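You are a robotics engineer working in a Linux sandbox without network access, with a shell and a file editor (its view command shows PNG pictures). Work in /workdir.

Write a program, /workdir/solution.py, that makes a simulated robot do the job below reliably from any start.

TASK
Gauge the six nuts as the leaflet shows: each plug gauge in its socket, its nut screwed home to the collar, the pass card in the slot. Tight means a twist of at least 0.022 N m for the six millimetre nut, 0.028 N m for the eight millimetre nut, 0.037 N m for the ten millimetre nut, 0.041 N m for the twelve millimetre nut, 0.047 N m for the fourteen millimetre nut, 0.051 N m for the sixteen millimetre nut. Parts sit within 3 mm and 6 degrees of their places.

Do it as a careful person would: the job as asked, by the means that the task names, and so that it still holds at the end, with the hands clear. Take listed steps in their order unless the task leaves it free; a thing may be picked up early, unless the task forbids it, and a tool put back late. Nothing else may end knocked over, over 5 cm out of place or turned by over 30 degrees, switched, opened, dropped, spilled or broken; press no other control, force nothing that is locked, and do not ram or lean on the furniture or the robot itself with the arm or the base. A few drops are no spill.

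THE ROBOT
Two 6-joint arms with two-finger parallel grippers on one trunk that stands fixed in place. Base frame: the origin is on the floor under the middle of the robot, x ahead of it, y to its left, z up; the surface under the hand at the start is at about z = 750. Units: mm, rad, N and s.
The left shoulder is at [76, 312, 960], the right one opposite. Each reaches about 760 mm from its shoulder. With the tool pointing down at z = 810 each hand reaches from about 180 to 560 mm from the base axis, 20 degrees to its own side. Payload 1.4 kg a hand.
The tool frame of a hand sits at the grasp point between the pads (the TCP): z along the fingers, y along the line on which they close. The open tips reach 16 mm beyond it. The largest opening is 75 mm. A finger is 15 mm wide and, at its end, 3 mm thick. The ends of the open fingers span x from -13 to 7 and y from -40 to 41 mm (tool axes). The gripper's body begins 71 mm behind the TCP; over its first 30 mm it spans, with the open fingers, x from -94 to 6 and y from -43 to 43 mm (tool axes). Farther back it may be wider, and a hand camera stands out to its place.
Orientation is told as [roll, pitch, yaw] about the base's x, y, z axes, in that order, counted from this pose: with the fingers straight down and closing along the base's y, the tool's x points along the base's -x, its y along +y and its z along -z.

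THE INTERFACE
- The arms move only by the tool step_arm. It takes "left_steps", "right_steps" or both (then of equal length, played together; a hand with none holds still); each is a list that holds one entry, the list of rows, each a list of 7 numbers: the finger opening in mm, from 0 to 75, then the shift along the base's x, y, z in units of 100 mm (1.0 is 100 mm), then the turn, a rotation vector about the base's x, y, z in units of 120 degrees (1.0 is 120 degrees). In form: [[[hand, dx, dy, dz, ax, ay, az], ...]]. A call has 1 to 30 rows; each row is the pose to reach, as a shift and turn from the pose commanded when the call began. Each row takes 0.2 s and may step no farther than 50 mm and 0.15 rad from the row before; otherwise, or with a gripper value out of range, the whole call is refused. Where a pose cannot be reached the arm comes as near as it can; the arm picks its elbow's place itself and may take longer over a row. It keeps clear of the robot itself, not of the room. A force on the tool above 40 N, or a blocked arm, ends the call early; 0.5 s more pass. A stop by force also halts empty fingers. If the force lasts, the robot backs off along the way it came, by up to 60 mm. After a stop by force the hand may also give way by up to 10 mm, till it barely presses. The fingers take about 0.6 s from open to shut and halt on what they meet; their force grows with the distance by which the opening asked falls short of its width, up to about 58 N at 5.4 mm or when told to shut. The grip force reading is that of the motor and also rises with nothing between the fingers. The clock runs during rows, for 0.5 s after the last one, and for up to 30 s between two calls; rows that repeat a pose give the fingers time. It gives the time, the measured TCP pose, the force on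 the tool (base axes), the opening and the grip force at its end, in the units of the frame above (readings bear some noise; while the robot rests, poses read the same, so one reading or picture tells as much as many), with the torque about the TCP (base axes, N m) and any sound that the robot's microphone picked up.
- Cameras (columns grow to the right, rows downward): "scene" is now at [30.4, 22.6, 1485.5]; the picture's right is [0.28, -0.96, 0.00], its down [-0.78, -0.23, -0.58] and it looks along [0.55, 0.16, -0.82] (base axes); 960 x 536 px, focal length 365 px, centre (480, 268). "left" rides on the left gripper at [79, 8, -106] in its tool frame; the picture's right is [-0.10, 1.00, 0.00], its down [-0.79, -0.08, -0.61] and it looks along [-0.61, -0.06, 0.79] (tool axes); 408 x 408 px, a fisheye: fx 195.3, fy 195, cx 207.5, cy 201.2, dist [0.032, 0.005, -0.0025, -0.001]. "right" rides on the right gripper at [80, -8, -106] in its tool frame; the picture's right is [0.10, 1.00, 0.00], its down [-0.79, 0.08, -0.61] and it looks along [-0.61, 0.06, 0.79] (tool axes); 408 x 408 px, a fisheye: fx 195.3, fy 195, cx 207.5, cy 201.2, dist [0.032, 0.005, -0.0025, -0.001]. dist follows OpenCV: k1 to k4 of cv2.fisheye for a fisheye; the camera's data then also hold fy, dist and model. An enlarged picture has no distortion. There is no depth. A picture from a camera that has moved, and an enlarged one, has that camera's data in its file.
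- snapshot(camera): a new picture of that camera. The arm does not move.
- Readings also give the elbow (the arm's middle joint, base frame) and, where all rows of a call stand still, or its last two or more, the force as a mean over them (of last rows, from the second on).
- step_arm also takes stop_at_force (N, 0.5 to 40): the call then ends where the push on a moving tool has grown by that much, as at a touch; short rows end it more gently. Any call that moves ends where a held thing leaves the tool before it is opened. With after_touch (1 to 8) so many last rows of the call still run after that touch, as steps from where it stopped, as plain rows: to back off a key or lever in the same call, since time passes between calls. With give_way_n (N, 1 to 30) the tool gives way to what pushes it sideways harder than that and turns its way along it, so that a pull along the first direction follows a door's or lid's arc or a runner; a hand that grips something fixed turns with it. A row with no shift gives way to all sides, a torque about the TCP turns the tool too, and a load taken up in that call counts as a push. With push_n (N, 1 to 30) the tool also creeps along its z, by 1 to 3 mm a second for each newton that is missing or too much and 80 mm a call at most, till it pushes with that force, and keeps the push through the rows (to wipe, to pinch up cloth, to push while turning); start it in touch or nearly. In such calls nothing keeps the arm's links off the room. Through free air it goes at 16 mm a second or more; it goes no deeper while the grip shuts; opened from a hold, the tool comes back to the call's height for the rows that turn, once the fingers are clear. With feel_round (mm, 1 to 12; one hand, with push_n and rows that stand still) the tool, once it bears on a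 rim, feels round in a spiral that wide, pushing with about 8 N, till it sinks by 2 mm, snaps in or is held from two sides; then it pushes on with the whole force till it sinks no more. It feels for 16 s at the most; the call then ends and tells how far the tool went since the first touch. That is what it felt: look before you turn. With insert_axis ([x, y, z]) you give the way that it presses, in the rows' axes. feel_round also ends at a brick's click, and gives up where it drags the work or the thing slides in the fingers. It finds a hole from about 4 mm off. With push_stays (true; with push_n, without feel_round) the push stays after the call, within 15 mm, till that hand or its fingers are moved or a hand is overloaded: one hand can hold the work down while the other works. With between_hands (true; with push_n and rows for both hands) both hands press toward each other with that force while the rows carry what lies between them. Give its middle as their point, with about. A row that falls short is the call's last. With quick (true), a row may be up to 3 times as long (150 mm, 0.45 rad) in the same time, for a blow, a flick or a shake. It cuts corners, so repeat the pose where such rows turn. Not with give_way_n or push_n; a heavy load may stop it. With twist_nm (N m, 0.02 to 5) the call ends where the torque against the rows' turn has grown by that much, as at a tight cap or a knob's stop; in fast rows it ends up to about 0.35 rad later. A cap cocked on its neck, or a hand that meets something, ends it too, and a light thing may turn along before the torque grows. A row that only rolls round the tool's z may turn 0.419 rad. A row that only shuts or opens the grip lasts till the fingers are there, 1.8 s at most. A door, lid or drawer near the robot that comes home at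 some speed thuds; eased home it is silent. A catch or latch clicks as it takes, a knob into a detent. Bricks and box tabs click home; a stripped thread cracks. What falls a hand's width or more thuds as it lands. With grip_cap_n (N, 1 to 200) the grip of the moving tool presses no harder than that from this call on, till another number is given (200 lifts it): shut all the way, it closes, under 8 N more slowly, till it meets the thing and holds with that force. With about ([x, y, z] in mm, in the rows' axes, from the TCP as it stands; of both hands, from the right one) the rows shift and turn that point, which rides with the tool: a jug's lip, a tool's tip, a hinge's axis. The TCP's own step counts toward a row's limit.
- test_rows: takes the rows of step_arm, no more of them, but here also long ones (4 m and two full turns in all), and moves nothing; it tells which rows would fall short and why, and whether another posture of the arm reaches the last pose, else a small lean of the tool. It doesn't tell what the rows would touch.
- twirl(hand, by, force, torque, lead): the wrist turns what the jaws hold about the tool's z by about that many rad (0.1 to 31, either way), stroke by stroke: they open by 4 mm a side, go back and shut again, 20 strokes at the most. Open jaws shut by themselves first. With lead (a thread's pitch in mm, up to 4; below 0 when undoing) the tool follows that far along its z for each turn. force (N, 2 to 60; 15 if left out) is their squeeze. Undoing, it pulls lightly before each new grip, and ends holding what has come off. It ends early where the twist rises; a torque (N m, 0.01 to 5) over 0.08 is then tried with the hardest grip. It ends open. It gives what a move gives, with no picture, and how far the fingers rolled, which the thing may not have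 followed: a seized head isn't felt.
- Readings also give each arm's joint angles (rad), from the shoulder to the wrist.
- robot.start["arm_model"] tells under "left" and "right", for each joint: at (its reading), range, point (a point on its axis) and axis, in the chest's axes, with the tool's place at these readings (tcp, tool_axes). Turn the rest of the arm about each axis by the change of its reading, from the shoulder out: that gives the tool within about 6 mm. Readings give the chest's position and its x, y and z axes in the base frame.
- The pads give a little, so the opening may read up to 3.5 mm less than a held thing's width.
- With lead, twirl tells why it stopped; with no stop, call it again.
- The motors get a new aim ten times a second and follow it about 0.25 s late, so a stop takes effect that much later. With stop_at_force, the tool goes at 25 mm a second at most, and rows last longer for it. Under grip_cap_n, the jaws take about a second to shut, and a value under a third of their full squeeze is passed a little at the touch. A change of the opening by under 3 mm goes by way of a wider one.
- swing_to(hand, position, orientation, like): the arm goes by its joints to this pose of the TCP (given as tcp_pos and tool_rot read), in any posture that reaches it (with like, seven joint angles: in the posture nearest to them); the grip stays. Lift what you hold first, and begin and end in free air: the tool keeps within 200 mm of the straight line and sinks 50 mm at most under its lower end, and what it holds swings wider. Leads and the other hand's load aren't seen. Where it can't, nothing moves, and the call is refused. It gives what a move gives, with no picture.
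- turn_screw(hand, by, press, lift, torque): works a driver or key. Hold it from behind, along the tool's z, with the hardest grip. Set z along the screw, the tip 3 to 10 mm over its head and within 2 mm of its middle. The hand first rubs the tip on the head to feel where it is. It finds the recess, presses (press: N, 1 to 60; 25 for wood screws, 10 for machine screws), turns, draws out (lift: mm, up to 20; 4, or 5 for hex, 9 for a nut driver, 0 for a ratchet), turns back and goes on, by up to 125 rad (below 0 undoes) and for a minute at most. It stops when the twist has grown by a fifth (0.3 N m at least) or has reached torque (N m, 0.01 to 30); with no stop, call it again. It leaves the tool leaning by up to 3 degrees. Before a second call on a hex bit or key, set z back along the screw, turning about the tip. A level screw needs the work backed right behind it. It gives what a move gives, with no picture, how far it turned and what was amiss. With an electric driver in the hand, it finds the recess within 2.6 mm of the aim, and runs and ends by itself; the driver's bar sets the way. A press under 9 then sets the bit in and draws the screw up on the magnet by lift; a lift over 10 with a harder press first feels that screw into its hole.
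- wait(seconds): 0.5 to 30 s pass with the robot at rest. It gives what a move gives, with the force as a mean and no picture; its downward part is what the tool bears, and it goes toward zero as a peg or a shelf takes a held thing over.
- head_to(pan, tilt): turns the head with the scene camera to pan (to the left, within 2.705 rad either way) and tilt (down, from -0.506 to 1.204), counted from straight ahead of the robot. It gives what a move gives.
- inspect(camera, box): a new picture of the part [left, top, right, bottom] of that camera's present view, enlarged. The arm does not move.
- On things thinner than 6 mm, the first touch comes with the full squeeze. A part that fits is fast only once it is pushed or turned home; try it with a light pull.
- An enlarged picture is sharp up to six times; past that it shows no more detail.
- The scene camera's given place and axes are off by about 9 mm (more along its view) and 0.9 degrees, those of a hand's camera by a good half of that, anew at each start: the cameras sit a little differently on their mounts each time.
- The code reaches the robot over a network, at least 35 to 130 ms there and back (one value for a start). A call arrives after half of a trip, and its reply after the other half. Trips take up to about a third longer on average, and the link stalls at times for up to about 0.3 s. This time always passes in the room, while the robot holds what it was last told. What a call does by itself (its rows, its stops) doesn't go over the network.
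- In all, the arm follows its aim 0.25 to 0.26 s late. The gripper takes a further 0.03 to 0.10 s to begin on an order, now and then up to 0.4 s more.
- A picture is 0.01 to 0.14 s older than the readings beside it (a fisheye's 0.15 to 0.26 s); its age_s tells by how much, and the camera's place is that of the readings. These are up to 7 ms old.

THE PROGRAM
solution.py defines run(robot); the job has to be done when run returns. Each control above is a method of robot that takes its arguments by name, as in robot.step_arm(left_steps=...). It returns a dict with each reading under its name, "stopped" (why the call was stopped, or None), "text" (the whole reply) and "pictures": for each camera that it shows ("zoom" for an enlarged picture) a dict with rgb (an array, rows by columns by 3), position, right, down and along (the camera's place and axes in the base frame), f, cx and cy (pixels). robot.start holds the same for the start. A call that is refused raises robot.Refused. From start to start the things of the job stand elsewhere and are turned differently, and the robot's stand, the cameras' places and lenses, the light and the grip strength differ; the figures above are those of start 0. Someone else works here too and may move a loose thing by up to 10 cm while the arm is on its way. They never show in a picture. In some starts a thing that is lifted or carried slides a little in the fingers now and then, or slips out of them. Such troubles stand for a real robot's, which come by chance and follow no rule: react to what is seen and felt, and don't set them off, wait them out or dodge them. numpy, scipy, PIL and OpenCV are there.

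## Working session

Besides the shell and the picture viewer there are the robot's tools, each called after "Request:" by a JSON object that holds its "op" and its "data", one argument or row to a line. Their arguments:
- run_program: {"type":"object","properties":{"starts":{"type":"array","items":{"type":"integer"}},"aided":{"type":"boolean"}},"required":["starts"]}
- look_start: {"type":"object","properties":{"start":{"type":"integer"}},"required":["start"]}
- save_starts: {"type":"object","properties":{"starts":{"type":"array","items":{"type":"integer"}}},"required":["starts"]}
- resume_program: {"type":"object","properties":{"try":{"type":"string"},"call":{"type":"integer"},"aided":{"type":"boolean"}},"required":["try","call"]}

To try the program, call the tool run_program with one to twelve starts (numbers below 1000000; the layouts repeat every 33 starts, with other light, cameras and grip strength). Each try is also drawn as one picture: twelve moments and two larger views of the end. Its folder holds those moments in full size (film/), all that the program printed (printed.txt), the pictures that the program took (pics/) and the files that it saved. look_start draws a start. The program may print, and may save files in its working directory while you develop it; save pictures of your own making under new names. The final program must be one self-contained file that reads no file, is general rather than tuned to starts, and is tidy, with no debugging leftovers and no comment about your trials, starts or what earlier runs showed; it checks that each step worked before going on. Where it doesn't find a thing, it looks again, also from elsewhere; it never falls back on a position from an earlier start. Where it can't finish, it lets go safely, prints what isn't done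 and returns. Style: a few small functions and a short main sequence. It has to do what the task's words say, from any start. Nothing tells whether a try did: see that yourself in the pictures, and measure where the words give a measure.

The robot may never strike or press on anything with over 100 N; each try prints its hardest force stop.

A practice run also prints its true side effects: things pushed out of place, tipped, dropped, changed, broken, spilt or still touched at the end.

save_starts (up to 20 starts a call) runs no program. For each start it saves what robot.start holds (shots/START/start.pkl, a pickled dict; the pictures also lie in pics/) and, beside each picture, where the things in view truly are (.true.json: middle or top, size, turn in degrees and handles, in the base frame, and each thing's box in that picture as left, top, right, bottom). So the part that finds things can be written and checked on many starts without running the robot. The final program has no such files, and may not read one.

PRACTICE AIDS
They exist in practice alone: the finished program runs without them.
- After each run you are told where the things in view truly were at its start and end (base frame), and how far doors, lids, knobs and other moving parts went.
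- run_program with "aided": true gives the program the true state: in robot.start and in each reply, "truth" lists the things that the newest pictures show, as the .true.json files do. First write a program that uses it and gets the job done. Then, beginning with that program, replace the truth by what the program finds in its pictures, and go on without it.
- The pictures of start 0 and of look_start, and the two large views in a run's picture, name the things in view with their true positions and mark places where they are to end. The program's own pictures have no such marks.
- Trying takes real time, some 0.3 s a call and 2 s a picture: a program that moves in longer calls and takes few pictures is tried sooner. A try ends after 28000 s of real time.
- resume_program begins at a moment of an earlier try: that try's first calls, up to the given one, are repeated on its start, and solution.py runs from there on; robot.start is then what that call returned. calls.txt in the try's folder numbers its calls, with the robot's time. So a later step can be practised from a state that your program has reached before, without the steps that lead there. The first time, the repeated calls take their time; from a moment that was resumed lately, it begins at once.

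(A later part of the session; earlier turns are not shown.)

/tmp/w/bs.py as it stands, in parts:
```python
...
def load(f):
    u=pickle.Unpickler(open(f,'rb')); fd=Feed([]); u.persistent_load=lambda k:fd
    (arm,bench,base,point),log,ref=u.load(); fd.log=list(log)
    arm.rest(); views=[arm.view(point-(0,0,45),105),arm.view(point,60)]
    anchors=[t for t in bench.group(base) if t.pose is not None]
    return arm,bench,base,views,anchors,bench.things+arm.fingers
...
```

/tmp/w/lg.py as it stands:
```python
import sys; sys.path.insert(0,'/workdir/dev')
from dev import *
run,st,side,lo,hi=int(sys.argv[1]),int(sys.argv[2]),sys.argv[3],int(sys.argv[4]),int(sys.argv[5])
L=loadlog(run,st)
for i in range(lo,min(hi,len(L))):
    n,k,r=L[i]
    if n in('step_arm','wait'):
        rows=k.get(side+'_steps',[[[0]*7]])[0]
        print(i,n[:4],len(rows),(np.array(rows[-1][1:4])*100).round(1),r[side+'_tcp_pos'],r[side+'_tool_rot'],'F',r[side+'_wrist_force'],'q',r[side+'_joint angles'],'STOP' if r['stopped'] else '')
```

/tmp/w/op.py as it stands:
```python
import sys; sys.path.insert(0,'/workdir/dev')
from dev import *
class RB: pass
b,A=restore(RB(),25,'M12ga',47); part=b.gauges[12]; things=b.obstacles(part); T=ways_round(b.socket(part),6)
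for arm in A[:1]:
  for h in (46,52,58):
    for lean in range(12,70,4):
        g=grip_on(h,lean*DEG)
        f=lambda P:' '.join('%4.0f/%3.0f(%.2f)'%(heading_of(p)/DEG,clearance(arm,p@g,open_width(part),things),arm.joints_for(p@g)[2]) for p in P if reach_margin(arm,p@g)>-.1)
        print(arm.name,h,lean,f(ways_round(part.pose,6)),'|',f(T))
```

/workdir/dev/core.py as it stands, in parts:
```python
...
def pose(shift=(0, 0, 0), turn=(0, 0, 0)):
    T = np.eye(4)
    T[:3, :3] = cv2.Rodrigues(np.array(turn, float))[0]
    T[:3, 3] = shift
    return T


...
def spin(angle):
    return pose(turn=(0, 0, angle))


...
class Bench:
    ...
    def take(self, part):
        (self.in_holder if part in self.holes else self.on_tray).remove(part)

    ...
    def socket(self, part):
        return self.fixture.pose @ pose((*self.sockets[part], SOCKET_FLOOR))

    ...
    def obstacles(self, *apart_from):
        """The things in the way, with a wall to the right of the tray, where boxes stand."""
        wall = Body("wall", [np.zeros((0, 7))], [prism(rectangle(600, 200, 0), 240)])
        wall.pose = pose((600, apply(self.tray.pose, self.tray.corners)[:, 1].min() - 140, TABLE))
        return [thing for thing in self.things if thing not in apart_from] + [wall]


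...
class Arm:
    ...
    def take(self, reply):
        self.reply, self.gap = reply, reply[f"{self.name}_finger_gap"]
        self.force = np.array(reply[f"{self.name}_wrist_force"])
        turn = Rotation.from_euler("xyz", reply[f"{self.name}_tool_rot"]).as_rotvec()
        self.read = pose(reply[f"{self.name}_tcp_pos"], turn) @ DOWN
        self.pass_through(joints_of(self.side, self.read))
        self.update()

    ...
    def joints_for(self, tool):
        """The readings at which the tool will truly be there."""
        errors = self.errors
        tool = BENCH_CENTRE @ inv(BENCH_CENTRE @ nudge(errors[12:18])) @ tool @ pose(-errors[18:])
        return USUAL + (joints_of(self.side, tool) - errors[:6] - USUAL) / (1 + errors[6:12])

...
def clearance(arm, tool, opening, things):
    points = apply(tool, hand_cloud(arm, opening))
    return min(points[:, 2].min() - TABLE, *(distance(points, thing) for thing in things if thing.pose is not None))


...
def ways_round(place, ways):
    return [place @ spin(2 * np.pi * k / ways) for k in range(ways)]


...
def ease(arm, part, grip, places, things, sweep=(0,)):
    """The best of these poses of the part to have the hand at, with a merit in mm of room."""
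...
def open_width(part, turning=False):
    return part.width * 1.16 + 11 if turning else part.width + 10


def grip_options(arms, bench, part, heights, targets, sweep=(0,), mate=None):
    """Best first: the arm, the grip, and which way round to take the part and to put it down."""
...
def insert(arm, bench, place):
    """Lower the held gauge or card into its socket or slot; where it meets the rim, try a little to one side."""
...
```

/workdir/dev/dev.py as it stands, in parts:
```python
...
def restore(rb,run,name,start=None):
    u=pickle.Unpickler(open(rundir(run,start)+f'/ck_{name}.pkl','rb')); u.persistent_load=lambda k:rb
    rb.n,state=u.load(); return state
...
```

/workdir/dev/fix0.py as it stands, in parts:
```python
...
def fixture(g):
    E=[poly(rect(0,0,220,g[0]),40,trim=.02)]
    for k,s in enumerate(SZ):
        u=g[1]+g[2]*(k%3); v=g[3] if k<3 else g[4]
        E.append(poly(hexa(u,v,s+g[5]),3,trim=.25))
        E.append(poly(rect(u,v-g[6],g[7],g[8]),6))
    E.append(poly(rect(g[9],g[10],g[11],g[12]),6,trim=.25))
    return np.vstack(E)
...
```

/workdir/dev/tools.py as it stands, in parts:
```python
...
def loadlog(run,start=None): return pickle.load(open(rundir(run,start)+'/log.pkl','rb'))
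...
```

```bash
cd /workdir; python3 /tmp/w/lg.py 25 47 left 150 180; sed -n 43,58p runs/025_start47/dbg.txt | cut -c1-200; cat > /tmp/w/elb2.py <<'E'
import sys; sys.path.insert(0,'/workdir/dev')
from dev import *
import re
for run in (20,25):
  for d in sorted(glob.glob(f'/workdir/runs/{run:03d}_start*')):
    st=int(d.split('start')[1])
    try: ck=[(a.split()[0],int(a.split()[1])) for a in open(d+'/ck.txt').read().split(';') if a.strip()]
    except Exception as e: print(st,'no ck'); continue
    L=loadlog(run,st); out=[]
    for (n,a),(_,b) in zip(ck,ck[1:]+[('',len(L))]):
        e=[]
        for i in range(a,b):
            nm,k,r=L[i]
            if nm=='step_arm' and 'grip_cap_n' in k:
                s='left' if 'left_steps' in k else 'right'
                e.append(r[s+'_joint angles'][3])
        out.append('%s %.2f/%.2f'%(n[:4],e[0],min(e[1:]) if e[1:] else 9))
    print(st,st%33,' '.join(out),flush=True)
E
python3 /tmp/w/elb2.py
```

```text
150 step 2 [0.5 0.2 0.9] [507.2, 255.7, 822.7] [0.014, -0.503, -0.251] F [1.4, 0.0, -0.7] q [0.089, 0.545, 0.0, 1.812, 0.284, 1.506, -0.141] 
151 step 3 [0 0 0] [507.4, 256.0, 823.1] [0.014, -0.505, -0.251] F [1.3, -0.9, -0.3] q [0.087, 0.545, 0.0, 1.812, 0.283, 1.506, -0.143] 
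152 step 2 [-0.2 -0.7  9.3] [506.4, 255.5, 830.3] [0.014, -0.505, -0.251] F [0.1, -0.4, -1.5] q [0.089, 0.527, 0.0, 1.806, 0.307, 1.506, -0.141] 
153 step 2 [ 0.3 -0.9 10.3] [506.6, 255.1, 839.4] [0.012, -0.503, -0.251] F [0.4, 0.4, -1.5] q [0.091, 0.513, 0.0, 1.787, 0.344, 1.506, -0.141] 
154 step 2 [ 0.1 -0.2 10.3] [504.3, 255.9, 848.8] [0.012, -0.496, -0.25] F [0.0, -0.2, -1.2] q [0.089, 0.494, 0.0, 1.775, 0.382, 1.506, -0.141] 
155 step 2 [ 1.5 -0.1  9.1] [504.6, 255.7, 858.1] [0.012, -0.496, -0.25] F [0.2, -0.7, -1.5] q [0.089, 0.48, 0.0, 1.752, 0.417, 1.506, -0.141] 
156 step 20 [  62.5 -226.8  112. ] [571.0, 29.7, 974.0] [0.01, -0.67, -0.527] F [-5.7, 2.3, -3.2] q [0.485, 0.841, 0.0, 0.756, 0.874, 1.555, -0.033] 
157 wait 1 [0 0 0] [571.0, 29.7, 974.1] [0.01, -0.67, -0.527] F [-5.4, 3.6, -3.5] q [0.485, 0.841, 0.0, 0.756, 0.874, 1.555, -0.033] 
160 step 8 [   5.6    0.3 -102.5] [574.4, 30.4, 866.5] [0.0, -0.48, -0.52] F [-8.5, 4.0, -2.8] q [0.48, 1.122, 0.0, 0.588, 0.951, 1.552, -0.035] 
161 step 2 [-0.8  0.5 -4. ] [575.8, 29.1, 869.0] [0.0, -0.484, -0.52] F [-1.8, 1.0, 0.0] q [0.48, 1.136, 0.0, 0.552, 0.97, 1.552, -0.035] 
162 step 2 [ 0.5  0.3 -1.7] [577.3, 28.6, 869.0] [-0.005, -0.491, -0.518] F [-10.8, 5.2, -1.3] q [0.48, 1.136, 0.0, 0.552, 0.963, 1.548, -0.035] 
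163 step 2 [-0.7  0.7 -1.7] [575.9, 29.8, 865.7] [-0.005, -0.48, -0.518] F [-10.3, 4.8, -0.7] q [0.478, 1.141, 0.0, 0.555, 0.967, 1.548, -0.035] 
164 wait 1 [0 0 0] [575.3, 30.3, 865.0] [-0.005, -0.476, -0.518] F [-9.0, 4.7, -2.1] q [0.478, 1.138, 0.0, 0.562, 0.965, 1.548, -0.035] 
165 wait 1 [0 0 0] [575.4, 30.3, 865.0] [-0.005, -0.476, -0.518] F [-8.6, 3.9, -2.3] q [0.478, 1.138, 0.0, 0.562, 0.965, 1.548, -0.035] 
168 step 2 [ 4.7 -3.  -4.9] [583.6, 24.2, 867.9] [-0.003, -0.509, -0.52] F [-2.7, 1.7, -1.5] q [0.48, 1.178, 0.0, 0.482, 0.974, 1.546, -0.035] 
169 step 2 [-4.   2.3 -8.8] [577.1, 28.7, 856.5] [-0.005, -0.471, -0.518] F [-35.1, 16.7, -5.3] q [0.48, 1.175, 0.0, 0.524, 0.972, 1.546, -0.035] 
170 step 2 [ 0.1  0.4 -0.3] [575.9, 29.5, 853.7] [-0.007, -0.462, -0.518] F [-28.0, 14.2, -3.5] q [0.478, 1.183, 0.0, 0.515, 0.983, 1.546, -0.035] 
171 step 2 [-0.1 -0.2 -0. ] [575.7, 29.1, 853.7] [-0.007, -0.462, -0.518] F [-27.4, 13.7, -3.6] q [0.48, 1.183, 0.0, 0.515, 0.983, 1.546, -0.035] 
172 step 2 [ 0.1  0.1 -0. ] [575.7, 29.1, 853.8] [-0.005, -0.462, -0.518] F [-25.5, 13.6, -3.5] q [0.48, 1.183, 0.0, 0.515, 0.983, 1.546, -0.035] 
173 step 2 [0.1 0.1 0. ] [572.5, 31.4, 841.8] [-0.007, -0.433, -0.518] F [11.4, -6.0, 1.5] q [0.478, 1.21, 0.0, 0.503, 0.998, 1.546, -0.035] STOP
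174 step 2 [-0. -0. -0.] [577.4, 28.8, 854.2] [-0.005, -0.466, -0.518] F [9.1, -5.5, 3.2] q [0.478, 1.19, 0.0, 0.499, 0.986, 1.546, -0.035] 
175 step 2 [ 5.1 -2.3 21.5] [579.5, 28.3, 878.2] [-0.003, -0.499, -0.518] F [-20.9, 11.5, -4.5] q [0.478, 1.157, 0.0, 0.476, 1.009, 1.548, -0.035] 
176 step 2 [-4.   1.7  0.2] [571.8, 29.8, 861.0] [-0.005, -0.456, -0.522] F [-9.3, 5.4, -2.7] q [0.482, 1.161, 0.0, 0.527, 0.998, 1.548, -0.037] STOP
177 step 2 [ 0.  0. -0.] [569.9, 32.0, 850.7] [-0.007, -0.431, -0.52] F [11.1, -6.1, 0.1] q [0.48, 1.19, 0.0, 0.503, 1.018, 1.548, -0.037] 
178 step 2 [-1.8  2.5 -1.2] [574.1, 30.9, 873.0] [-0.005, -0.47, -0.519] F [-16.7, 8.6, -1.1] q [0.478, 1.166, 0.0, 0.475, 1.033, 1.546, -0.037] 
179 step 2 [-4.3  2.4  0.3] [574.4, 31.1, 864.7] [-0.006, -0.464, -0.518] F [2.5, -1.7, -0.9] q [0.478, 1.162, 0.0, 0.51, 1.004, 1.546, -0.037] STOP
131 PLAN M12 gauge left lean 24 h 52 calls 1 t 163.4
135   sight l holder [-2.7 -1.4 -0.0 0.3 0.1 -0.1] q0.84 n262
135     refit M12 gauge q0.84 [-0.1 0.2 0.0 -0.0 0.1 -0.2] at [498.2 251.1 795.4] 
139   settle 4 [0.5 -0.5 -0.9 0.0 -0.1 -0.0] trim [-2.3 -5.9 1.9 -0.8 3.1 1.1]
142   sight l holder [0.0 0.6 0.2 0.1 -0.0 0.0] q0.83 n226
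142     refit M12 gauge q0.84 [-0.1 -0.0 -0.0 0.0 0.1 -0.4] at [498.2 251.1 795.4] 
150   settle 7 [-0.8 -0.5 -1.1 -0.0 0.2 -0.0] trim [-1.5 -3.8 -7.1 7.4 3.1 2.1]
151   grip (0, 60) gap 16.2 [0.2 -0.1 0.4 -0.0 -0.1 -0.0]
155   rise 35 [-2.6 0.3 -0.1 0.0 0.5 0.1] gap 16.2
159     refit M12 gauge q0.88 [0.4 0.5 -0.1 -0.1 -1.2 0.0] at [566.8 32.9 938.6] 
159   sight l fixture [3.2 -1.9 -0.1 -0.3 -0.4 0.1] q0.82 n345
163   settle 4 [-1.0 -0.7 -1.1 0.0 0.2 -0.1] trim [-0.9 10.9 -22.2 10.8 -1.7 -1.0]
167     refit M12 gauge q0.94 [-0.0 -0.3 -0.2 -0.1 0.1 0.0] at [561.0 37.3 832.5] 
167   sight l fixture [6.5 0.5 -1.1 -0.1 0.4 0.0] q0.81 n361
173   TEXT stopped in row 2 (left hand): the force on the tool passed its limit at 40 N (the readings are from after the stop); the commanded pose is now the measured one ['stops so far: 1, the hardes
173 Mishap: the left arm fell short (stopped in row 2 (left hand): the force on the tool passed its limit at 40 N (the readings are from after the stop); the commanded pose is now the measured one)
136 4 M16g 1.88/0.89 M14g 2.01/0.98 M12g 1.42/1.23 M10g 1.74/0.94 M8ga 2.00/1.32 M6ga 1.44/1.56 M12n 2.61/1.11 M14n 2.33/0.90 M16n 2.01/1.53 M6nu 2.55/1.46 M8nu 2.21/1.21 M10n 1.73/0.96 pass 1.09/1.71
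138 6 M16g 0.91/1.54 M14g 0.87/1.19 M12g 0.95/1.23 M10g 0.88/1.57 M8ga 1.19/1.48 M6ga 1.14/0.94 M12n 2.47/0.94 M14n 1.81/0.96 M16n 1.50/1.02 M6nu 1.95/1.11 M8nu 1.59/1.27 M10n 1.38/1.49 pass 1.46/1.10
139 7 M16g 0.98/1.60 M14g 2.36/0.94 M12g 1.61/0.88 M10g 1.93/0.87 M8ga 2.16/1.23 M6ga 1.68/1.46 M12n 0.89/0.90 M14n 2.23/0.86 M16n 1.74/1.10 M6nu 2.61/0.96 M8nu 2.14/1.08 M10n 1.74/0.88 pass 1.46/1.40
141 9 M16g 1.62/0.95 M14g 1.70/0.79 M12g 0.93/1.01 M10g 1.37/0.84 M8ga 1.71/1.15 M6ga 0.93/1.36 M12n 0.87/0.93 M14n 2.11/0.88 M16n 1.84/0.91 M6nu 2.61/1.21 M8nu 2.04/0.98 M10n 1.46/0.85 pass 0.83/1.12
165 0 M16g 2.08/0.81 M14g 2.22/1.03 M12g 1.74/1.15 M10g 1.84/1.09 M8ga 2.06/1.38 M6ga 1.60/1.57 M12n 2.43/1.00 M14n 2.04/0.95 M16n 1.58/0.93 M6nu 2.17/0.98 M8nu 1.78/1.29 M10n 1.49/0.98 pass 0.91/1.31
166 1 M16g 1.45/1.55 M14g 1.72/1.45 M12g 1.08/1.27 M10g 1.61/1.86 M8ga 1.88/1.78 M6ga 1.28/1.60 M12n 2.48/1.13 M14n 2.15/1.27 M16n 1.97/1.42 M6nu 2.29/0.92 M8nu 2.15/1.62 M10n 2.02/1.77 pass 2.00/1.50
167 2 M16g 1.76/0.81 M14g 2.07/0.77 M12g 1.12/0.62 M10g 1.70/0.79 M8ga 1.78/0.93 M6ga 1.12/1.24 M12n 2.60/0.83 M14n 2.46/0.95 M16n 2.06/1.11 M6nu 2.40/1.08 M8nu 2.20/0.91 M10n 1.91/1.47 pass 0.97/1.36
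168 3 M16g 0.86/2.01 M14g 0.96/1.72 M12g 1.69/1.01 M10g 0.81/2.07 M8ga 1.12/1.93 M6ga 1.52/1.38 M12n 2.51/0.82 M14n 2.27/1.50 M16n 2.05/1.60 M6nu 2.38/1.25 M8nu 2.31/1.03 M10n 1.98/1.89 pass 1.33/1.67
170 5 M16g 0.83/1.39 M14g 2.25/0.93 M12g 1.67/0.83 M10g 1.78/0.91 M8ga 0.85/1.04 M6ga 1.33/1.13 M12n 0.80/0.95 M14n 2.03/0.95 M16n 1.48/0.81 M6nu 2.14/0.88 M8nu 2.00/0.88 M10n 1.56/1.14 pass 1.06/0.88
173 8 M16g 0.91/1.47 M14g 0.82/0.80 M12g 1.82/0.89 M10g 0.79/1.57 M8ga 0.94/1.18 M6ga 1.41/1.04 M12n 2.36/0.99 M14n 1.73/0.92 M16n 1.52/0.77 M6nu 2.19/0.85 M8nu 1.85/1.00 M10n 1.19/1.21 pass 1.11/0.92
175 10 M16g 0.86/1.29 M14g 0.95/0.96 M12g 0.90/1.39 M10g 1.15/1.53 M8ga 1.34/1.43 M6ga 0.82/1.27 M12n 2.02/0.89 M14n 1.64/0.94 M16n 1.16/0.97 M6nu 1.32/1.14 M8nu 1.44/1.32 M10n 1.17/1.46 pass 1.57/1.02
176 11 M16g 0.90/1.91 M14g 2.24/0.69 M12g 1.62/0.86 M10g 2.00/0.87 M8ga 2.10/0.90 M6ga 1.53/1.26 M12n 2.13/0.83 M14n 1.78/1.11 M16n 1.55/1.26 M6nu 2.32/1.31 M8nu 1.84/1.45 M10n 1.75/1.66 pass 1.01/1.43
45 12 M16g 2.33/0.98 M14g 2.42/1.11 M12g 2.05/1.33 M10g 0.97/1.94 M8ga 1.09/1.68 M6ga 1.89/1.70 M12n 2.46/0.92 M14n 2.36/0.88 M16n 2.11/1.45 M6nu 2.47/1.31 M8nu 2.07/1.34 M10n 2.02/1.05 pass 1.23/1.69
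46 13 M16g 2.11/0.95 M14g 2.21/1.05 M12g 1.79/1.26 M10g 1.83/1.19 M8ga 2.03/1.43 M6ga 1.60/1.61 M12n 0.86/1.07 M14n 2.26/0.82 M16n 1.83/0.93 M6nu 2.36/1.04 M8nu 1.74/1.05 M10n 1.56/1.02 pass 0.80/1.45
47 14 M16g 1.99/0.88 M14g 2.43/0.83 M12g 1.81/1.78
48 15 M16g 0.99/1.21 M14g 1.38/1.03 M12g 0.81/1.17 M10g 1.19/1.59 M8ga 1.55/1.47 M6ga 0.86/1.40 M12n 2.24/0.93 M14n 1.96/0.88 M16n 1.56/0.99 M6nu 1.91/1.07 M8nu 1.63/1.27 M10n 1.50/1.46 pass 1.67/1.10
49 16 M16g 0.73/1.79 M14g 2.25/0.86 M12g 1.51/0.76 M10g 1.91/0.73 M8ga 2.03/0.82 M6ga 1.31/0.98 M12n 2.43/0.94 M14n 2.00/0.87 M16n 1.93/0.87 M6nu 2.33/0.87 M8nu 2.17/1.19 M10n 1.91/1.38 pass 0.82/1.16
50 17 M16g 1.01/0.91 M14g 2.01/0.79 M12g 1.13/0.76 M10g 1.77/0.89 M8ga 1.90/0.95 M6ga 0.87/0.98 M12n 2.35/0.89 M14n 1.78/0.85 M16n 1.34/0.83 M6nu 1.94/0.93 M8nu 1.70/0.90 M10n 1.45/1.09 pass 0.74/0.27
51 18 M16g 1.93/0.90 M14g 2.39/0.95 M12g 1.74/0.90 M10g 1.96/0.71 M8ga 0.84/1.54 M6ga 1.61/1.34 M12n 2.42/0.89 M14n 2.01/0.95 M16n 1.79/1.09 M6nu 2.09/1.19 M8nu 0.91/1.40 M10n 1.81/1.54 pass 1.16/1.31
52 19 M16g 1.90/0.84 M14g 2.14/1.17 M12g 1.61/1.34 M10g 1.78/1.28 M8ga 2.02/1.53 M6ga 1.51/1.72 M12n 2.72/1.13 M14n 2.24/0.96 M16n 1.82/0.97 M6nu 0.81/0.83 M8nu 2.29/1.41 M10n 1.78/1.14 pass 0.89/1.36
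53 20 M16g 2.35/1.17 M14g 2.51/1.41 M12g 2.16/1.59 M10g 2.19/1.51 M8ga 1.10/1.43 M6ga 2.01/1.89 M12n 0.96/1.47 M14n 2.42/1.00 M16n 2.18/0.98 M6nu 1.92/0.88 M8nu 2.60/1.60 M10n 2.12/1.39 pass 1.25/1.57
54 no ck
55 22 M16g 2.13/0.93 M14g 2.23/0.91 M12g 1.69/1.19 M10g 1.94/1.07 M8ga 2.20/1.36 M6ga 1.67/1.59 M12n 2.12/0.95 M14n 0.89/0.90 M16n 2.32/0.88 M6nu 2.07/0.93 M8nu 2.10/1.06 M10n 2.49/0.88 pass 0.96/1.28
```

```bash
cd /workdir; ls shots | sort -n | tr '\n' ' '; ls shots/0 shots/0/pics; python3 - <<'E'
import pickle
S=pickle.load(open('/tmp/w/scenes.pkl','rb')); print(list(S))
E
cat dev/t_lay.py dev/t_plan.py; python3 /tmp/w/op.py
```

```text
0 1 2 3 4 5 6 7 8 9 10 11 shots/0:
pics
start.pkl

shots/0/pics:
000_left.json
000_left.png
000_left.true.json
000_right.json
000_right.png
000_right.true.json
000_scene.json
000_scene.png
000_scene.true.json
[66, 67, 68, 69, 70, 71, 72, 73, 74, 75, 76, 77, 101, 105, 108, 99, 100, 102, 103, 132, 133, 134, 135, 136, 137, 138, 139, 140, 141, 142, 143, 165, 166, 167, 168, 170, 173, 175, 176, 198, 207, 209, 231, 232, 233, 236, 238, 239, 264, 12, 13, 14, 15, 16, 17, 18, 19, 20, 21, 22, 45, 46, 47, 48, 49, 50, 51, 52, 53, 54, 55]
from dev import *
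class RB: pass
for st in range(66,78):
    b,arms=restore(RB(),11,'survey',st); F=b.fixture.pose
    f=lambda T:vec(T)[[0,1,5]].round(0)
    print(st,'fix',f(F),'holder',f(b.holder.pose),(b.holder.pose-F)[:2,3].round(0),'tray',f(b.tray.pose),(b.tray.pose-F)[:2,3].round(0))
from dev import *
class RB: pass
def layout(st):
    _,arms=restore(RB(),11,'survey',st); A=list(arms.values()); b=Bench(None); P=pickle.load(open(f'/tmp/w/lay{st}.pkl','rb'))
    for t in b.things: t.pose=P[t.name]
    return b,A
if __name__=='__main__':
  for st in range(66,78):
    b,A=layout(st); F=b.fixture; t0=time.time(); out=[]
    def show(tag,f):
        try:
            m,a,g,s,t=f(); lean=np.arctan2(g[0,2],-g[2,2])/DEG
            out.append(f'{tag}:{a.name[0]}{lean:.0f}/{m:.0f}'); return t
        except Trouble as e: out.append(f'{tag}:FAIL')
    for s in (16,14,12,10,8,6):
        g=b.gauges[s]; place=F.pose@pose((*SOCKETS[s],SOCKET_FLOOR)); g.pose=place
    for s in (12,14,16,6,8,10):
        n=b.nuts[s]; g=b.gauges[s]; place=g.pose@up(COLLAR_TOP); h=max(n.length*.6,15)
        uv=apply(inv(b.tray.pose),n.pose[:3,3])[:2]
        show(f'n{s}({abs(uv[0]):.0f},{abs(uv[1]):.0f})',lambda:choose_grip(A,b,n,(h,h+3),ways_round(place,24),np.array([-30,0,30])*DEG,g)); n.pose=place
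    place=F.pose@pose((*SLOT,SOCKET_FLOOR))
    show('card',lambda:choose_grip(A,b,b.card,(50,),ways_round(place,2)))
    print(st,' '.join(out),round(time.time()-t0))
left 46 12  -74/ 16(1.47)  -14/ 16(1.49)   46/ 16(1.47)  106/ 16(1.41) | 
left 46 16  -74/ 16(1.51)  -14/ 16(1.60)   46/ 16(1.54)  106/ 16(1.36) | 
left 46 20  -74/ 16(1.54)  -14/ 16(1.71)   46/ 16(1.60)  106/ 16(1.31) |  -30/ 11(0.53)
left 46 24  -74/ 16(1.58)  -14/ 16(1.81)   46/ 15(1.67)  106/ 16(1.25) |  -30/ 11(0.83)
left 46 28  -74/ 15(1.61)  -14/ 15(1.90)   46/ 14(1.72)  106/ 15(1.19) |  -30/ 10(1.03)   30/ 10(0.42)
left 46 32  -74/ 15(1.64)  -14/ 15(1.99)   46/ 11(1.78)  106/ 15(1.11) |  -90/ 10(0.50)  -30/ 10(1.19)   30/  9(0.64)
left 46 36  -74/ 15(1.66)  -14/ 15(2.08)   46/  6(1.83) |  -90/ 10(0.66)  -30/ 10(1.33)   30/  8(0.78)
left 46 40  -74/ 16(1.69)  -14/ 16(2.16)   46/  5(1.88) |  -90/ 11(0.76)  -30/ 11(1.45)   30/  9(0.88)
left 46 44  -74/ 16(1.71)  -14/ 16(2.23)   46/  4(1.93) |  -90/ 11(0.85)  -30/ 11(1.55)   30/  9(0.97)
left 46 48  -74/ 16(1.72)  -14/ 16(2.31)   46/  4(1.97) |  -90/ 11(0.92)  -30/ 11(1.65)   30/  9(1.05)
left 46 52  -74/ 16(1.74)  -14/ 16(2.37)   46/  5(2.01) |  -90/ 11(0.99)  -30/ 11(1.73)   30/  8(1.12)
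left 46 56  -74/ 16(1.75)  -14/ 16(2.43)   46/  3(2.05) |  -90/  9(1.05)  -30/  8(1.81)   30/  8(1.19)
left 46 60  -74/ 17(1.75)  -14/ 17(2.49)   46/ -6(2.09) |  -90/  9(1.10)  -30/  8(1.88)   30/  8(1.24)
left 46 64  -74/  7(1.75)  -14/  7(2.54)   46/-13(2.13) |  -90/  8(1.15)  -30/  8(1.94)   30/  8(1.30)
left 46 68  -74/ -4(1.75)  -14/ -4(2.57)   46/-13(2.16) |  -90/ -3(1.20)  -30/ -3(1.98)   30/ -3(1.35)
left 52 12  -74/ 22(1.46)  -14/ 20(1.48)   46/ 21(1.46)  106/ 22(1.40) | 
left 52 16  -74/ 22(1.50)  -14/ 20(1.59)   46/ 20(1.53)  106/ 22(1.35) | 
left 52 20  -74/ 22(1.54)  -14/ 20(1.70)   46/ 19(1.59)  106/ 22(1.30) |  -30/ 17(0.50)
left 52 24  -74/ 22(1.57)  -14/ 21(1.80)   46/ 19(1.66)  106/ 22(1.24) |  -30/ 17(0.82)
left 52 28  -74/ 21(1.60)  -14/ 21(1.89)   46/ 18(1.72)  106/ 21(1.18) |  -30/ 16(1.02)
left 52 32  -74/ 21(1.63)  -14/ 21(1.98)   46/ 16(1.77)  106/ 21(1.10) |  -90/ 16(0.47)  -30/ 16(1.18)   30/ 11(0.62)
left 52 36  -74/ 21(1.66)  -14/ 21(2.07)   46/ 10(1.82) |  -90/ 16(0.64)  -30/ 16(1.32)   30/ 10(0.76)
left 52 40  -74/ 22(1.68)  -14/ 22(2.15)   46/  7(1.87) |  -90/ 17(0.75)  -30/ 17(1.44)   30/ 11(0.87)
left 52 44  -74/ 22(1.70)  -14/ 22(2.23)   46/  6(1.92) |  -90/ 17(0.84)  -30/ 17(1.55)   30/ 10(0.96)
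left 52 48  -74/ 22(1.72)  -14/ 22(2.30)   46/  4(1.97) |  -90/ 17(0.91)  -30/ 17(1.64)   30/ 10(1.04)
left 52 52  -74/ 22(1.73)  -14/ 22(2.37)   46/  5(2.01) |  -90/ 17(0.98)  -30/ 17(1.73)   30/ 10(1.11)
left 52 56  -74/ 22(1.74)  -14/ 22(2.43)   46/  4(2.05) |  -90/ 12(1.04)  -30/ 13(1.81)   30/ 10(1.18)
left 52 60  -74/ 23(1.75)  -14/ 23(2.49)   46/ -1(2.09) |  -90/  9(1.10)  -30/  9(1.88)   30/  8(1.24)
left 52 64  -74/ 13(1.75)  -14/ 13(2.54)   46/-11(2.12) |  -90/  8(1.15)  -30/  9(1.94)   30/  9(1.30)
left 52 68  -74/  2(1.75)  -14/  2(2.58)   46/-13(2.16) |  -90/  3(1.20)  -30/  3(1.99)   30/  3(1.35)
left 58 12  -74/ 24(1.45)  -14/ 22(1.47)   46/ 23(1.45)  106/ 25(1.39) | 
left 58 16  -74/ 25(1.49)  -14/ 22(1.59)   46/ 22(1.52)  106/ 25(1.34) | 
left 58 20  -74/ 25(1.53)  -14/ 22(1.69)   46/ 21(1.59)  106/ 25(1.29) |  -30/ 18(0.46)
left 58 24  -74/ 25(1.56)  -14/ 22(1.79)   46/ 20(1.65)  106/ 25(1.23) |  -30/ 18(0.80)
left 58 28  -74/ 25(1.59)  -14/ 22(1.88)   46/ 19(1.71)  106/ 25(1.17) |  -30/ 19(1.01)
left 58 32  -74/ 25(1.62)  -14/ 25(1.97)   46/ 19(1.76)  106/ 25(1.09) |  -90/ 22(0.43)  -30/ 19(1.17)   30/ 15(0.60)
left 58 36  -74/ 25(1.65)  -14/ 25(2.06)   46/ 14(1.82) |  -90/ 22(0.61)  -30/ 20(1.31)   30/ 14(0.75)
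left 58 40  -74/ 25(1.67)  -14/ 25(2.14)   46/  9(1.87) |  -90/ 23(0.73)  -30/ 20(1.43)   30/ 13(0.86)
left 58 44  -74/ 25(1.69)  -14/ 25(2.22)   46/  6(1.91) |  -90/ 23(0.82)  -30/ 21(1.54)   30/ 12(0.95)
left 58 48  -74/ 25(1.71)  -14/ 25(2.30)   46/  5(1.96) |  -90/ 23(0.90)  -30/ 22(1.64)   30/ 12(1.03)
left 58 52  -74/ 25(1.72)  -14/ 25(2.37)   46/  5(2.00) |  -90/ 23(0.97)  -30/ 22(1.73)   30/ 11(1.11)
left 58 56  -74/ 25(1.74)  -14/ 25(2.43)   46/  4(2.04) |  -90/ 17(1.03)  -30/ 19(1.81)   30/ 11(1.17)
left 58 60  -74/ 25(1.74)  -14/ 25(2.49)   46/  3(2.08) |  -90/  9(1.09)  -30/  9(1.88)   30/ 11(1.24)
left 58 64  -74/ 19(1.75)  -14/ 19(2.54)   46/ -6(2.12) |  -90/  8(1.14)  -30/ 10(1.94)   30/ 10(1.29)
left 58 68  -74/  8(1.75)  -14/  8(2.58)   46/-13(2.16) |  -90/  7(1.20)  -30/  9(1.99)   30/  8(1.35)
```

```bash
cd /workdir; cat > /tmp/w/plan_all.py <<'E'
import sys; sys.path.insert(0,'/workdir/dev')
from dev import *
class RB: pass
def report(A,b,part,heights,T,sweep=(0,),mate=None):
    o=grip_options(A,b,part,heights,T,sweep,mate)
    if not o: return None,'%s:NONE'%part.name[:4]
    a,g,s,t=o[0]; things=b.obstacles(part,mate)
    tools=[t@spin(x)@g for x in sweep]
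    el=min(a.joints_for(x)[2] for x in tools+[s@g])
    cl=min([clearance(a,x,open_width(part,len(sweep)>1),things) for x in tools]+[clearance(a,s@g,open_width(part),things)])
    return t,'%s:%s%2.0f e%.2f c%2.0f'%(part.name[:4].replace(' ',''),a.name[0],np.arctan2(g[0,2],-g[2,2])/DEG,el,cl)
def plan(b,A):
    out=[]
    for s in GAUGE_ORDER:
        g=b.gauges[s]; t,x=report(A,b,g,(46,52),ways_round(b.socket(g),6)); out.append(x); b.take(g); g.pose=b.socket(g); b.fitted.append(g)
    for s in NUT_ORDER:
        n=b.nuts[s]; g=b.gauges[s]; h=max(.6*n.length,15); T=ways_round(g.pose@up(COLLAR_TOP),24)
        t,x=report(A,b,n,(h,h+3,h+6),T,(-SWEEP,0,SWEEP),g); out.append(x); b.take(n); n.pose=T[0]; b.fitted.append(n)
    t,x=report(A,b,b.card,(50,),ways_round(b.socket(b.card),2)); out.append(x)
    if t is None: out.append('giving %.0f'%ease(A[0],b.card,GIVING,[b.card.pose],b.obstacles(b.card))[0])
    return out
if __name__=='__main__':
  core.LOWEST[2]=float(sys.argv[1])
  for run in (20,25):
    for d in sorted(glob.glob(f'/workdir/runs/{run:03d}_start*')):
        st=int(d.split('start')[1])
        if st==54: continue
        b,A=restore(RB(),run,'M16ga',st)
        print(st%33,b.fixture.pose[:2,3].round(),' '.join(plan(b,A)),flush=True)
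E
(timeout 560 python3 /tmp/w/plan_all.py .8 > /tmp/w/pa8.txt &  timeout 560 python3 /tmp/w/plan_all.py .5 > /tmp/w/pa5.txt; wait); cat /tmp/w/pa8.txt; echo; cat /tmp/w/pa5.txt
```

```text
4 [442. -86.] M16:l36 e1.08 c12 M14:l28 e1.13 c16 M12:l24 e1.27 c17 M10:l28 e1.13 c16 M8g:l24 e1.33 c17 M6g:l24 e1.41 c17 M12:r24 e1.17 c12 M14:r24 e1.42 c12 M16:r24 e1.54 c13 M6n:r36 e1.77 c 9 M8n:r20 e1.63 c11 M10:r24 e1.72 c13 pass:r32 e1.07 c14
6 [ 533. -140.] M16:r44 e1.08 c17 M14:r36 e1.18 c14 M12:l44 e1.07 c14 M10:r28 e1.06 c16 M8g:r24 e1.19 c17 M6g:l36 e1.20 c16 M12:r44 e1.33 c12 M14:r32 e1.16 c15 M16:r28 e1.18 c13 M6n:r32 e1.43 c10 M8n:r20 e1.25 c11 M10:r24 e1.37 c14 pass:r28 e1.11 c12
7 [481. -32.] M16:r44 e1.05 c11 M14:l32 e1.18 c16 M12:l24 e1.12 c17 M10:l28 e1.12 c16 M8g:l24 e1.28 c17 M6g:l24 e1.50 c17 M12:l48 e1.05 c13 M14:r32 e1.17 c15 M16:r24 e1.10 c13 M6n:r40 e1.48 c 6 M8n:r36 e1.60 c10 M10:r24 e1.51 c14 pass:r28 e1.36 c12
9 [534.  -4.] M16:l40 e1.10 c11 M14:l36 e1.19 c14 M12:l32 e1.12 c16 M10:l28 e1.08 c16 M8g:l24 e1.19 c17 M6g:l28 e1.11 c16 M12:l36 e1.06 c13 M14:r52 e1.10 c13 M16:r44 e1.08 c12 M6n:r52 e1.20 c11 M8n:r40 e1.13 c11 M10:r32 e1.17 c13 pass:r60 e0.84 c11
0 [477.  12.] M16:l32 e1.08 c14 M14:l28 e1.18 c16 M12:l24 e1.23 c17 M10:l24 e1.20 c17 M8g:l24 e1.43 c17 M6g:l24 e1.60 c17 M12:r52 e1.16 c15 M14:r40 e1.09 c15 M16:r32 e1.13 c15 M6n:r36 e1.11 c10 M8n:r40 e1.45 c11 M10:r24 e1.27 c14 pass:r44 e1.10 c15
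1 [ 495. -134.] M16:r24 e1.45 c15 M14:r24 e1.45 c13 M12:r24 e1.09 c14 M10:r24 e1.62 c17 M8g:r24 e1.78 c17 M6g:r24 e1.29 c17 M12:r24 e1.13 c14 M14:r24 e1.29 c14 M16:r24 e1.43 c13 M6n:r24 e1.53 c 5 M8n:r20 e1.57 c11 M10:r24 e1.77 c14 pass:r28 e1.49 c12
2 [495. -93.] M16:l48 e1.12 c11 M14:l40 e1.18 c15 M12:l32 e1.17 c16 M10:l36 e1.05 c14 M8g:l28 e1.12 c16 M6g:l24 e1.14 c17 M12:r36 e1.17 c14 M14:r28 e1.10 c11 M16:r24 e1.15 c13 M6n:r24 e1.20 c 6 M8n:r20 e1.32 c11 M10:r20 e1.46 c 7 pass:r36 e1.10 c14
3 [ 426. -129.] M16:l44 e1.05 c11 M14:l36 e1.15 c16 M12:l28 e1.19 c16 M10:r36 e1.17 c14 M8g:r24 e1.11 c17 M6g:l24 e1.38 c17 M12:r24 e1.37 c14 M14:r24 e1.51 c15 M16:r24 e1.63 c13 M6n:r20 e1.59 c11 M8n:r20 e1.75 c11 M10:r20 e1.85 c11 pass:r28 e1.23 c12
5 [540. -46.] M16:l48 e1.15 c11 M14:l40 e1.14 c11 M12:l32 e1.07 c16 M10:l36 e1.14 c14 M8g:r32 e1.21 c16 M6g:l24 e1.23 c17 M12:r52 e1.09 c13 M14:r44 e1.11 c15 M16:r40 e1.13 c15 M6n:r40 e1.12 c11 M8n:r36 e1.30 c10 M10:r24 e1.12 c14 pass:r44 e1.06 c15
8 [533. -99.] M16:l52 e1.02 c11 M14:l44 e1.08 c14 M12:l36 e1.07 c16 M10:r40 e1.14 c12 M8g:r28 e1.11 c16 M6g:l28 e1.20 c16 M12:r44 e1.06 c10 M14:r44 e1.21 c 9 M16:r36 e1.15 c13 M6n:r32 e1.11 c10 M8n:r24 e1.08 c11 M10:r24 e1.23 c14 pass:r48 e1.05 c15
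10 [ 555. -140.] M16:r36 e1.12 c16 M14:r28 e1.12 c12 M12:r48 e1.09 c14 M10:r24 e1.16 c17 M8g:r24 e1.37 c17 M6g:r32 e1.18 c16 M12:r40 e1.17 c14 M14:r32 e1.10 c15 M16:r28 e1.12 c13 M6n:r24 e1.15 c 2 M8n:r24 e1.31 c 8 M10:r24 e1.13 c14 pass:r36 e1.05 c14
11 [489. -75.] M16:r48 e1.06 c15 M14:l40 e1.17 c15 M12:l32 e1.16 c16 M10:l36 e1.08 c14 M8g:l28 e1.12 c16 M6g:l24 e1.27 c17 M12:r32 e1.16 c14 M14:r24 e1.12 c15 M16:r24 e1.27 c13 M6n:r40 e1.67 c 6 M8n:r20 e1.42 c11 M10:r24 e1.64 c14 pass:r28 e1.04 c12
12 [438. -56.] M16:l32 e1.15 c14 M14:l24 e1.15 c16 M12:l24 e1.39 c17 M10:l24 e1.22 c17 M8g:r24 e1.09 c17 M6g:l24 e1.70 c17 M12:r28 e1.13 c13 M14:r24 e1.27 c15 M16:r24 e1.48 c13 M6n:r20 e1.27 c11 M8n:r20 e1.51 c 9 M10:r24 e1.77 c14 pass:r28 e1.21 c12
13 [492.   8.] M16:l32 e1.13 c14 M14:l24 e1.07 c16 M12:l24 e1.27 c17 M10:l24 e1.24 c17 M8g:l24 e1.47 c17 M6g:l24 e1.60 c17 M12:l40 e1.04 c14 M14:r44 e1.20 c15 M16:r32 e1.10 c12 M6n:r36 e1.10 c10 M8n:r28 e1.11 c10 M10:r24 e1.27 c14 pass:l40 e0.90 c-9
14 [530. -46.] M16:l44 e1.11 c11 M14:l36 e1.10 c16 M12:l32 e1.19 c16 M10:l32 e1.07 c16 M8g:l24 e1.07 c17 M6g:l24 e1.32 c17 M12:r52 e1.11 c13 M14:r44 e1.14 c14 M16:r40 e1.15 c15 M6n:r40 e1.14 c11 M8n:r28 e1.06 c 6 M10:r24 e1.13 c11 pass:r44 e1.09 c15
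15 [ 522. -128.] M16:r28 e1.13 c15 M14:r24 e1.07 c13 M12:r36 e1.00 c10 M10:r24 e1.18 c17 M8g:r24 e1.50 c17 M6g:r36 e1.19 c15 M12:r36 e1.10 c14 M14:r32 e1.15 c15 M16:r28 e1.18 c13 M6n:r24 e1.19 c 6 M8n:r20 e1.24 c11 M10:r24 e1.49 c14 pass:r28 e1.13 c12
16 [543. -86.] M16:r56 e1.06 c11 M14:l44 e1.06 c13 M12:l40 e1.19 c17 M10:r44 e1.11 c17 M8g:r36 e1.10 c14 M6g:l28 e1.18 c16 M12:r40 e1.12 c14 M14:r36 e1.15 c14 M16:r32 e1.20 c13 M6n:r28 e1.16 c10 M8n:r20 e1.14 c11 M10:r24 e1.39 c13 pass:r36 e1.04 c14
17 [549. -85.] M16:l52 e0.98 c10 M14:l48 e1.17 c13 M12:l40 e1.10 c11 M10:r48 e1.05 c17 M8g:l36 e1.16 c16 M6g:l32 e1.19 c16 M12:r52 e1.19 c13 M14:r44 e1.08 c13 M16:r40 e1.17 c13 M6n:r36 e1.15 c10 M8n:r28 e1.09 c10 M10:r24 e1.14 c14 pass:NONE giving -27
18 [480. -86.] M16:l44 e1.10 c11 M14:l36 e1.14 c16 M12:l28 e1.12 c16 M10:l36 e1.17 c14 M8g:l24 e1.07 c17 M6g:l24 e1.36 c17 M12:r36 e1.16 c14 M14:r28 e1.09 c10 M16:r24 e1.15 c13 M6n:r24 e1.18 c11 M8n:r32 e1.61 c10 M10:r24 e1.54 c14 pass:r32 e1.16 c14
19 [492.   4.] M16:l28 e1.07 c16 M14:l24 e1.18 c16 M12:l24 e1.37 c17 M10:l24 e1.32 c17 M8g:l24 e1.54 c17 M6g:l24 e1.47 c17 M12:r48 e1.07 c14 M14:r40 e1.11 c15 M16:r32 e1.15 c15 M6n:l44 e0.99 c 5 M8n:r40 e1.47 c10 M10:r24 e1.30 c14 pass:r48 e1.08 c11
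20 [437.  12.] M16:l24 e1.21 c17 M14:l24 e1.45 c16 M12:l24 e1.62 c17 M10:l24 e1.53 c17 M8g:r24 e1.09 c17 M6g:l24 e1.90 c17 M12:l28 e1.11 c14 M14:r32 e1.20 c15 M16:r24 e1.22 c13 M6n:r28 e1.15 c 4 M8n:r44 e1.81 c 8 M10:r24 e1.55 c14 pass:r28 e1.21 c12
22 [490. -47.] M16:l36 e1.14 c12 M14:l28 e1.14 c16 M12:l24 e1.24 c17 M10:l24 e1.07 c17 M8g:l24 e1.37 c17 M6g:l24 e1.59 c17 M12:r44 e1.10 c14 M14:l36 e1.17 c12 M16:r32 e1.18 c11 M6n:r32 e1.14 c10 M8n:r24 e1.18 c11 M10:r24 e1.39 c12 pass:r44 e1.13 c15

4 [442. -86.] M16:l32 e0.91 c13 M14:l24 e0.96 c16 M12:l24 e1.27 c17 M10:l24 e0.97 c17 M8g:l24 e1.33 c17 M6g:l24 e1.41 c17 M12:r24 e1.17 c12 M14:r24 e1.42 c12 M16:r24 e1.54 c13 M6n:r36 e1.77 c 9 M8n:r20 e1.63 c11 M10:r24 e1.72 c13 pass:r28 e0.91 c12
6 [ 533. -140.] M16:r36 e0.92 c12 M14:r28 e0.88 c12 M12:l40 e0.91 c15 M10:r24 e0.89 c17 M8g:r24 e1.19 c17 M6g:l28 e0.86 c16 M12:r44 e1.33 c12 M14:r24 e0.87 c15 M16:r24 e1.05 c13 M6n:r32 e1.43 c10 M8n:r20 e1.25 c11 M10:r24 e1.37 c14 pass:r28 e1.11 c12
7 [481. -32.] M16:l32 e0.83 c14 M14:l28 e1.01 c16 M12:l24 e1.12 c17 M10:l24 e0.95 c17 M8g:l24 e1.28 c17 M6g:l24 e1.50 c17 M12:l44 e0.89 c13 M14:r24 e0.87 c15 M16:r24 e1.10 c13 M6n:r40 e1.48 c 6 M8n:r36 e1.60 c10 M10:r24 e1.51 c14 pass:r28 e1.36 c12
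9 [534.  -4.] M16:l36 e0.93 c12 M14:l28 e0.83 c16 M12:l28 e0.95 c16 M10:l24 e0.90 c17 M8g:l24 e1.19 c17 M6g:l24 e0.93 c17 M12:l32 e0.87 c13 M14:r48 e0.96 c14 M16:r40 e0.93 c13 M6n:r52 e1.20 c11 M8n:r36 e0.99 c10 M10:r24 e0.86 c14 pass:r60 e0.84 c11
0 [477.  12.] M16:l28 e0.90 c16 M14:l24 e1.02 c16 M12:l24 e1.23 c17 M10:l24 e1.20 c17 M8g:l24 e1.43 c17 M6g:l24 e1.60 c17 M12:r44 e0.89 c14 M14:r36 e0.94 c15 M16:r28 e0.98 c14 M6n:r32 e0.96 c10 M8n:r40 e1.45 c11 M10:r24 e1.27 c14 pass:r36 e0.89 c14
1 [ 495. -134.] M16:r24 e1.45 c15 M14:r24 e1.45 c13 M12:r24 e1.09 c14 M10:r24 e1.62 c17 M8g:r24 e1.78 c17 M6g:r24 e1.29 c17 M12:r24 e1.13 c14 M14:r24 e1.29 c14 M16:r24 e1.43 c13 M6n:r24 e1.53 c 5 M8n:r20 e1.57 c11 M10:r24 e1.77 c14 pass:r28 e1.49 c12
2 [495. -93.] M16:l40 e0.78 c11 M14:l32 e0.83 c16 M12:l28 e1.01 c16 M10:l32 e0.88 c16 M8g:l24 e0.94 c17 M6g:l24 e1.14 c17 M12:r28 e0.87 c14 M14:r28 e1.10 c11 M16:r24 e1.15 c13 M6n:r24 e1.20 c 6 M8n:r20 e1.32 c11 M10:r20 e1.46 c 7 pass:r28 e0.82 c12
3 [ 426. -129.] M16:r36 e0.85 c12 M14:r28 e0.94 c12 M12:l24 e1.04 c17 M10:r28 e0.81 c16 M8g:r24 e1.11 c17 M6g:l24 e1.38 c17 M12:r24 e1.37 c14 M14:r24 e1.51 c15 M16:r24 e1.63 c13 M6n:r20 e1.59 c11 M8n:r20 e1.75 c11 M10:r20 e1.85 c11 pass:r28 e1.23 c12
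5 [540. -46.] M16:l40 e0.83 c11 M14:l36 e0.98 c16 M12:l28 e0.89 c16 M10:l32 e0.97 c16 M8g:r24 e0.86 c17 M6g:l24 e1.23 c17 M12:l52 e0.77 c13 M14:r40 e0.97 c12 M16:r36 e0.99 c15 M6n:r36 e0.99 c10 M8n:r36 e1.30 c10 M10:r24 e1.12 c14 pass:r28 e0.89 c12
8 [533. -99.] M16:l48 e0.87 c11 M14:l40 e0.92 c15 M12:l32 e0.89 c16 M10:r36 e0.98 c14 M8g:r24 e0.93 c17 M6g:l24 e1.04 c17 M12:r40 e0.90 c11 M14:r36 e0.96 c15 M16:r32 e1.02 c13 M6n:r28 e0.97 c10 M8n:r20 e0.93 c11 M10:r24 e1.23 c14 pass:r28 e0.95 c12
10 [ 555. -140.] M16:r28 e0.82 c15 M14:r24 e0.97 c13 M12:r40 e0.90 c11 M10:r24 e1.16 c17 M8g:r24 e1.37 c17 M6g:r24 e0.84 c17 M12:r32 e0.88 c14 M14:r28 e0.96 c14 M16:r24 e0.98 c13 M6n:r24 e1.15 c 2 M8n:r24 e1.31 c 8 M10:r24 e1.13 c14 pass:r28 e1.05 c12
11 [489. -75.] M16:r44 e0.92 c17 M14:l32 e0.82 c16 M12:l28 e0.99 c16 M10:l32 e0.90 c16 M8g:l24 e0.95 c17 M6g:l24 e1.27 c17 M12:r24 e0.86 c14 M14:r24 e1.12 c15 M16:r24 e1.27 c13 M6n:r40 e1.67 c 6 M8n:r20 e1.42 c11 M10:r24 e1.64 c14 pass:r28 e1.04 c12
12 [438. -56.] M16:l28 e0.98 c16 M14:l24 e1.15 c16 M12:l24 e1.39 c17 M10:r32 e0.98 c16 M8g:r24 e1.09 c17 M6g:l24 e1.70 c17 M12:r24 e0.99 c14 M14:r24 e1.27 c15 M16:r24 e1.48 c13 M6n:r20 e1.27 c11 M8n:r20 e1.51 c 9 M10:r24 e1.77 c14 pass:r28 e1.21 c12
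13 [492.   8.] M16:l28 e0.95 c16 M14:l24 e1.07 c16 M12:l24 e1.27 c17 M10:l24 e1.24 c17 M8g:l24 e1.47 c17 M6g:l24 e1.60 c17 M12:l36 e0.86 c14 M14:r36 e0.93 c15 M16:r28 e0.96 c11 M6n:r32 e0.95 c10 M8n:r24 e0.98 c11 M10:r24 e1.27 c14 pass:r52 e0.75 c 5
14 [530. -46.] M16:l40 e0.96 c11 M14:l32 e0.93 c16 M12:l24 e0.84 c17 M10:l28 e0.89 c16 M8g:l24 e1.07 c17 M6g:l24 e1.32 c17 M12:r48 e0.98 c14 M14:r40 e1.00 c14 M16:r32 e0.87 c15 M6n:r32 e0.85 c10 M8n:r24 e0.91 c 6 M10:r24 e1.13 c11 pass:r36 e0.91 c14
15 [ 522. -128.] M16:r24 e0.96 c15 M14:r24 e1.07 c13 M12:r32 e0.80 c11 M10:r24 e1.18 c17 M8g:r24 e1.50 c17 M6g:r28 e0.85 c16 M12:r32 e0.95 c14 M14:r24 e0.85 c15 M16:r24 e1.05 c13 M6n:r20 e1.06 c 6 M8n:r20 e1.24 c11 M10:r24 e1.49 c14 pass:r28 e1.13 c12
16 [543. -86.] M16:r48 e0.76 c16 M14:l40 e0.89 c12 M12:l32 e0.85 c16 M10:l36 e0.80 c14 M8g:l28 e0.84 c16 M6g:l24 e1.02 c17 M12:r36 e0.98 c13 M14:r28 e0.87 c14 M16:r24 e0.93 c13 M6n:r20 e0.86 c11 M8n:r20 e1.14 c11 M10:r24 e1.39 c13 pass:r32 e0.87 c14
17 [549. -85.] M16:l48 e0.81 c11 M14:l40 e0.85 c12 M12:l32 e0.81 c16 M10:l40 e0.95 c12 M8g:l32 e1.00 c16 M6g:l24 e0.86 c17 M12:r44 e0.91 c14 M14:r40 e0.94 c13 M16:r32 e0.87 c13 M6n:r32 e1.01 c10 M8n:r24 e0.94 c11 M10:r24 e1.14 c14 pass:r44 e0.84 c15
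18 [480. -86.] M16:l40 e0.95 c11 M14:l32 e0.97 c16 M12:l24 e0.95 c17 M10:l28 e0.83 c16 M8g:r24 e0.87 c17 M6g:l24 e1.36 c17 M12:r28 e0.85 c14 M14:r24 e0.94 c10 M16:r24 e1.15 c13 M6n:r24 e1.18 c11 M8n:l44 e0.73 c10 M10:r24 e1.54 c14 pass:r28 e1.05 c12
19 [492.   4.] M16:l24 e0.89 c17 M14:l24 e1.18 c16 M12:l24 e1.37 c17 M10:l24 e1.32 c17 M8g:l24 e1.54 c17 M6g:l24 e1.47 c17 M12:r44 e0.93 c14 M14:r36 e0.98 c15 M16:r28 e1.01 c14 M6n:l40 e0.81 c 5 M8n:r40 e1.47 c10 M10:r24 e1.30 c14 pass:r40 e0.84 c12
20 [437.  12.] M16:l24 e1.21 c17 M14:l24 e1.45 c16 M12:l24 e1.62 c17 M10:l24 e1.53 c17 M8g:r24 e1.09 c17 M6g:l24 e1.90 c17 M12:l24 e0.94 c14 M14:r24 e0.92 c15 M16:r24 e1.22 c13 M6n:r24 e1.01 c 4 M8n:r44 e1.81 c 8 M10:r24 e1.55 c14 pass:r28 e1.21 c12
22 [490. -47.] M16:l32 e0.98 c15 M14:l24 e0.97 c16 M12:l24 e1.24 c17 M10:l24 e1.07 c17 M8g:l24 e1.37 c17 M6g:l24 e1.59 c17 M12:r40 e0.96 c14 M14:l28 e0.87 c12 M16:r24 e0.89 c11 M6n:r24 e0.84 c11 M8n:r20 e1.05 c11 M10:r24 e1.39 c12 pass:r36 e0.81 c14
```

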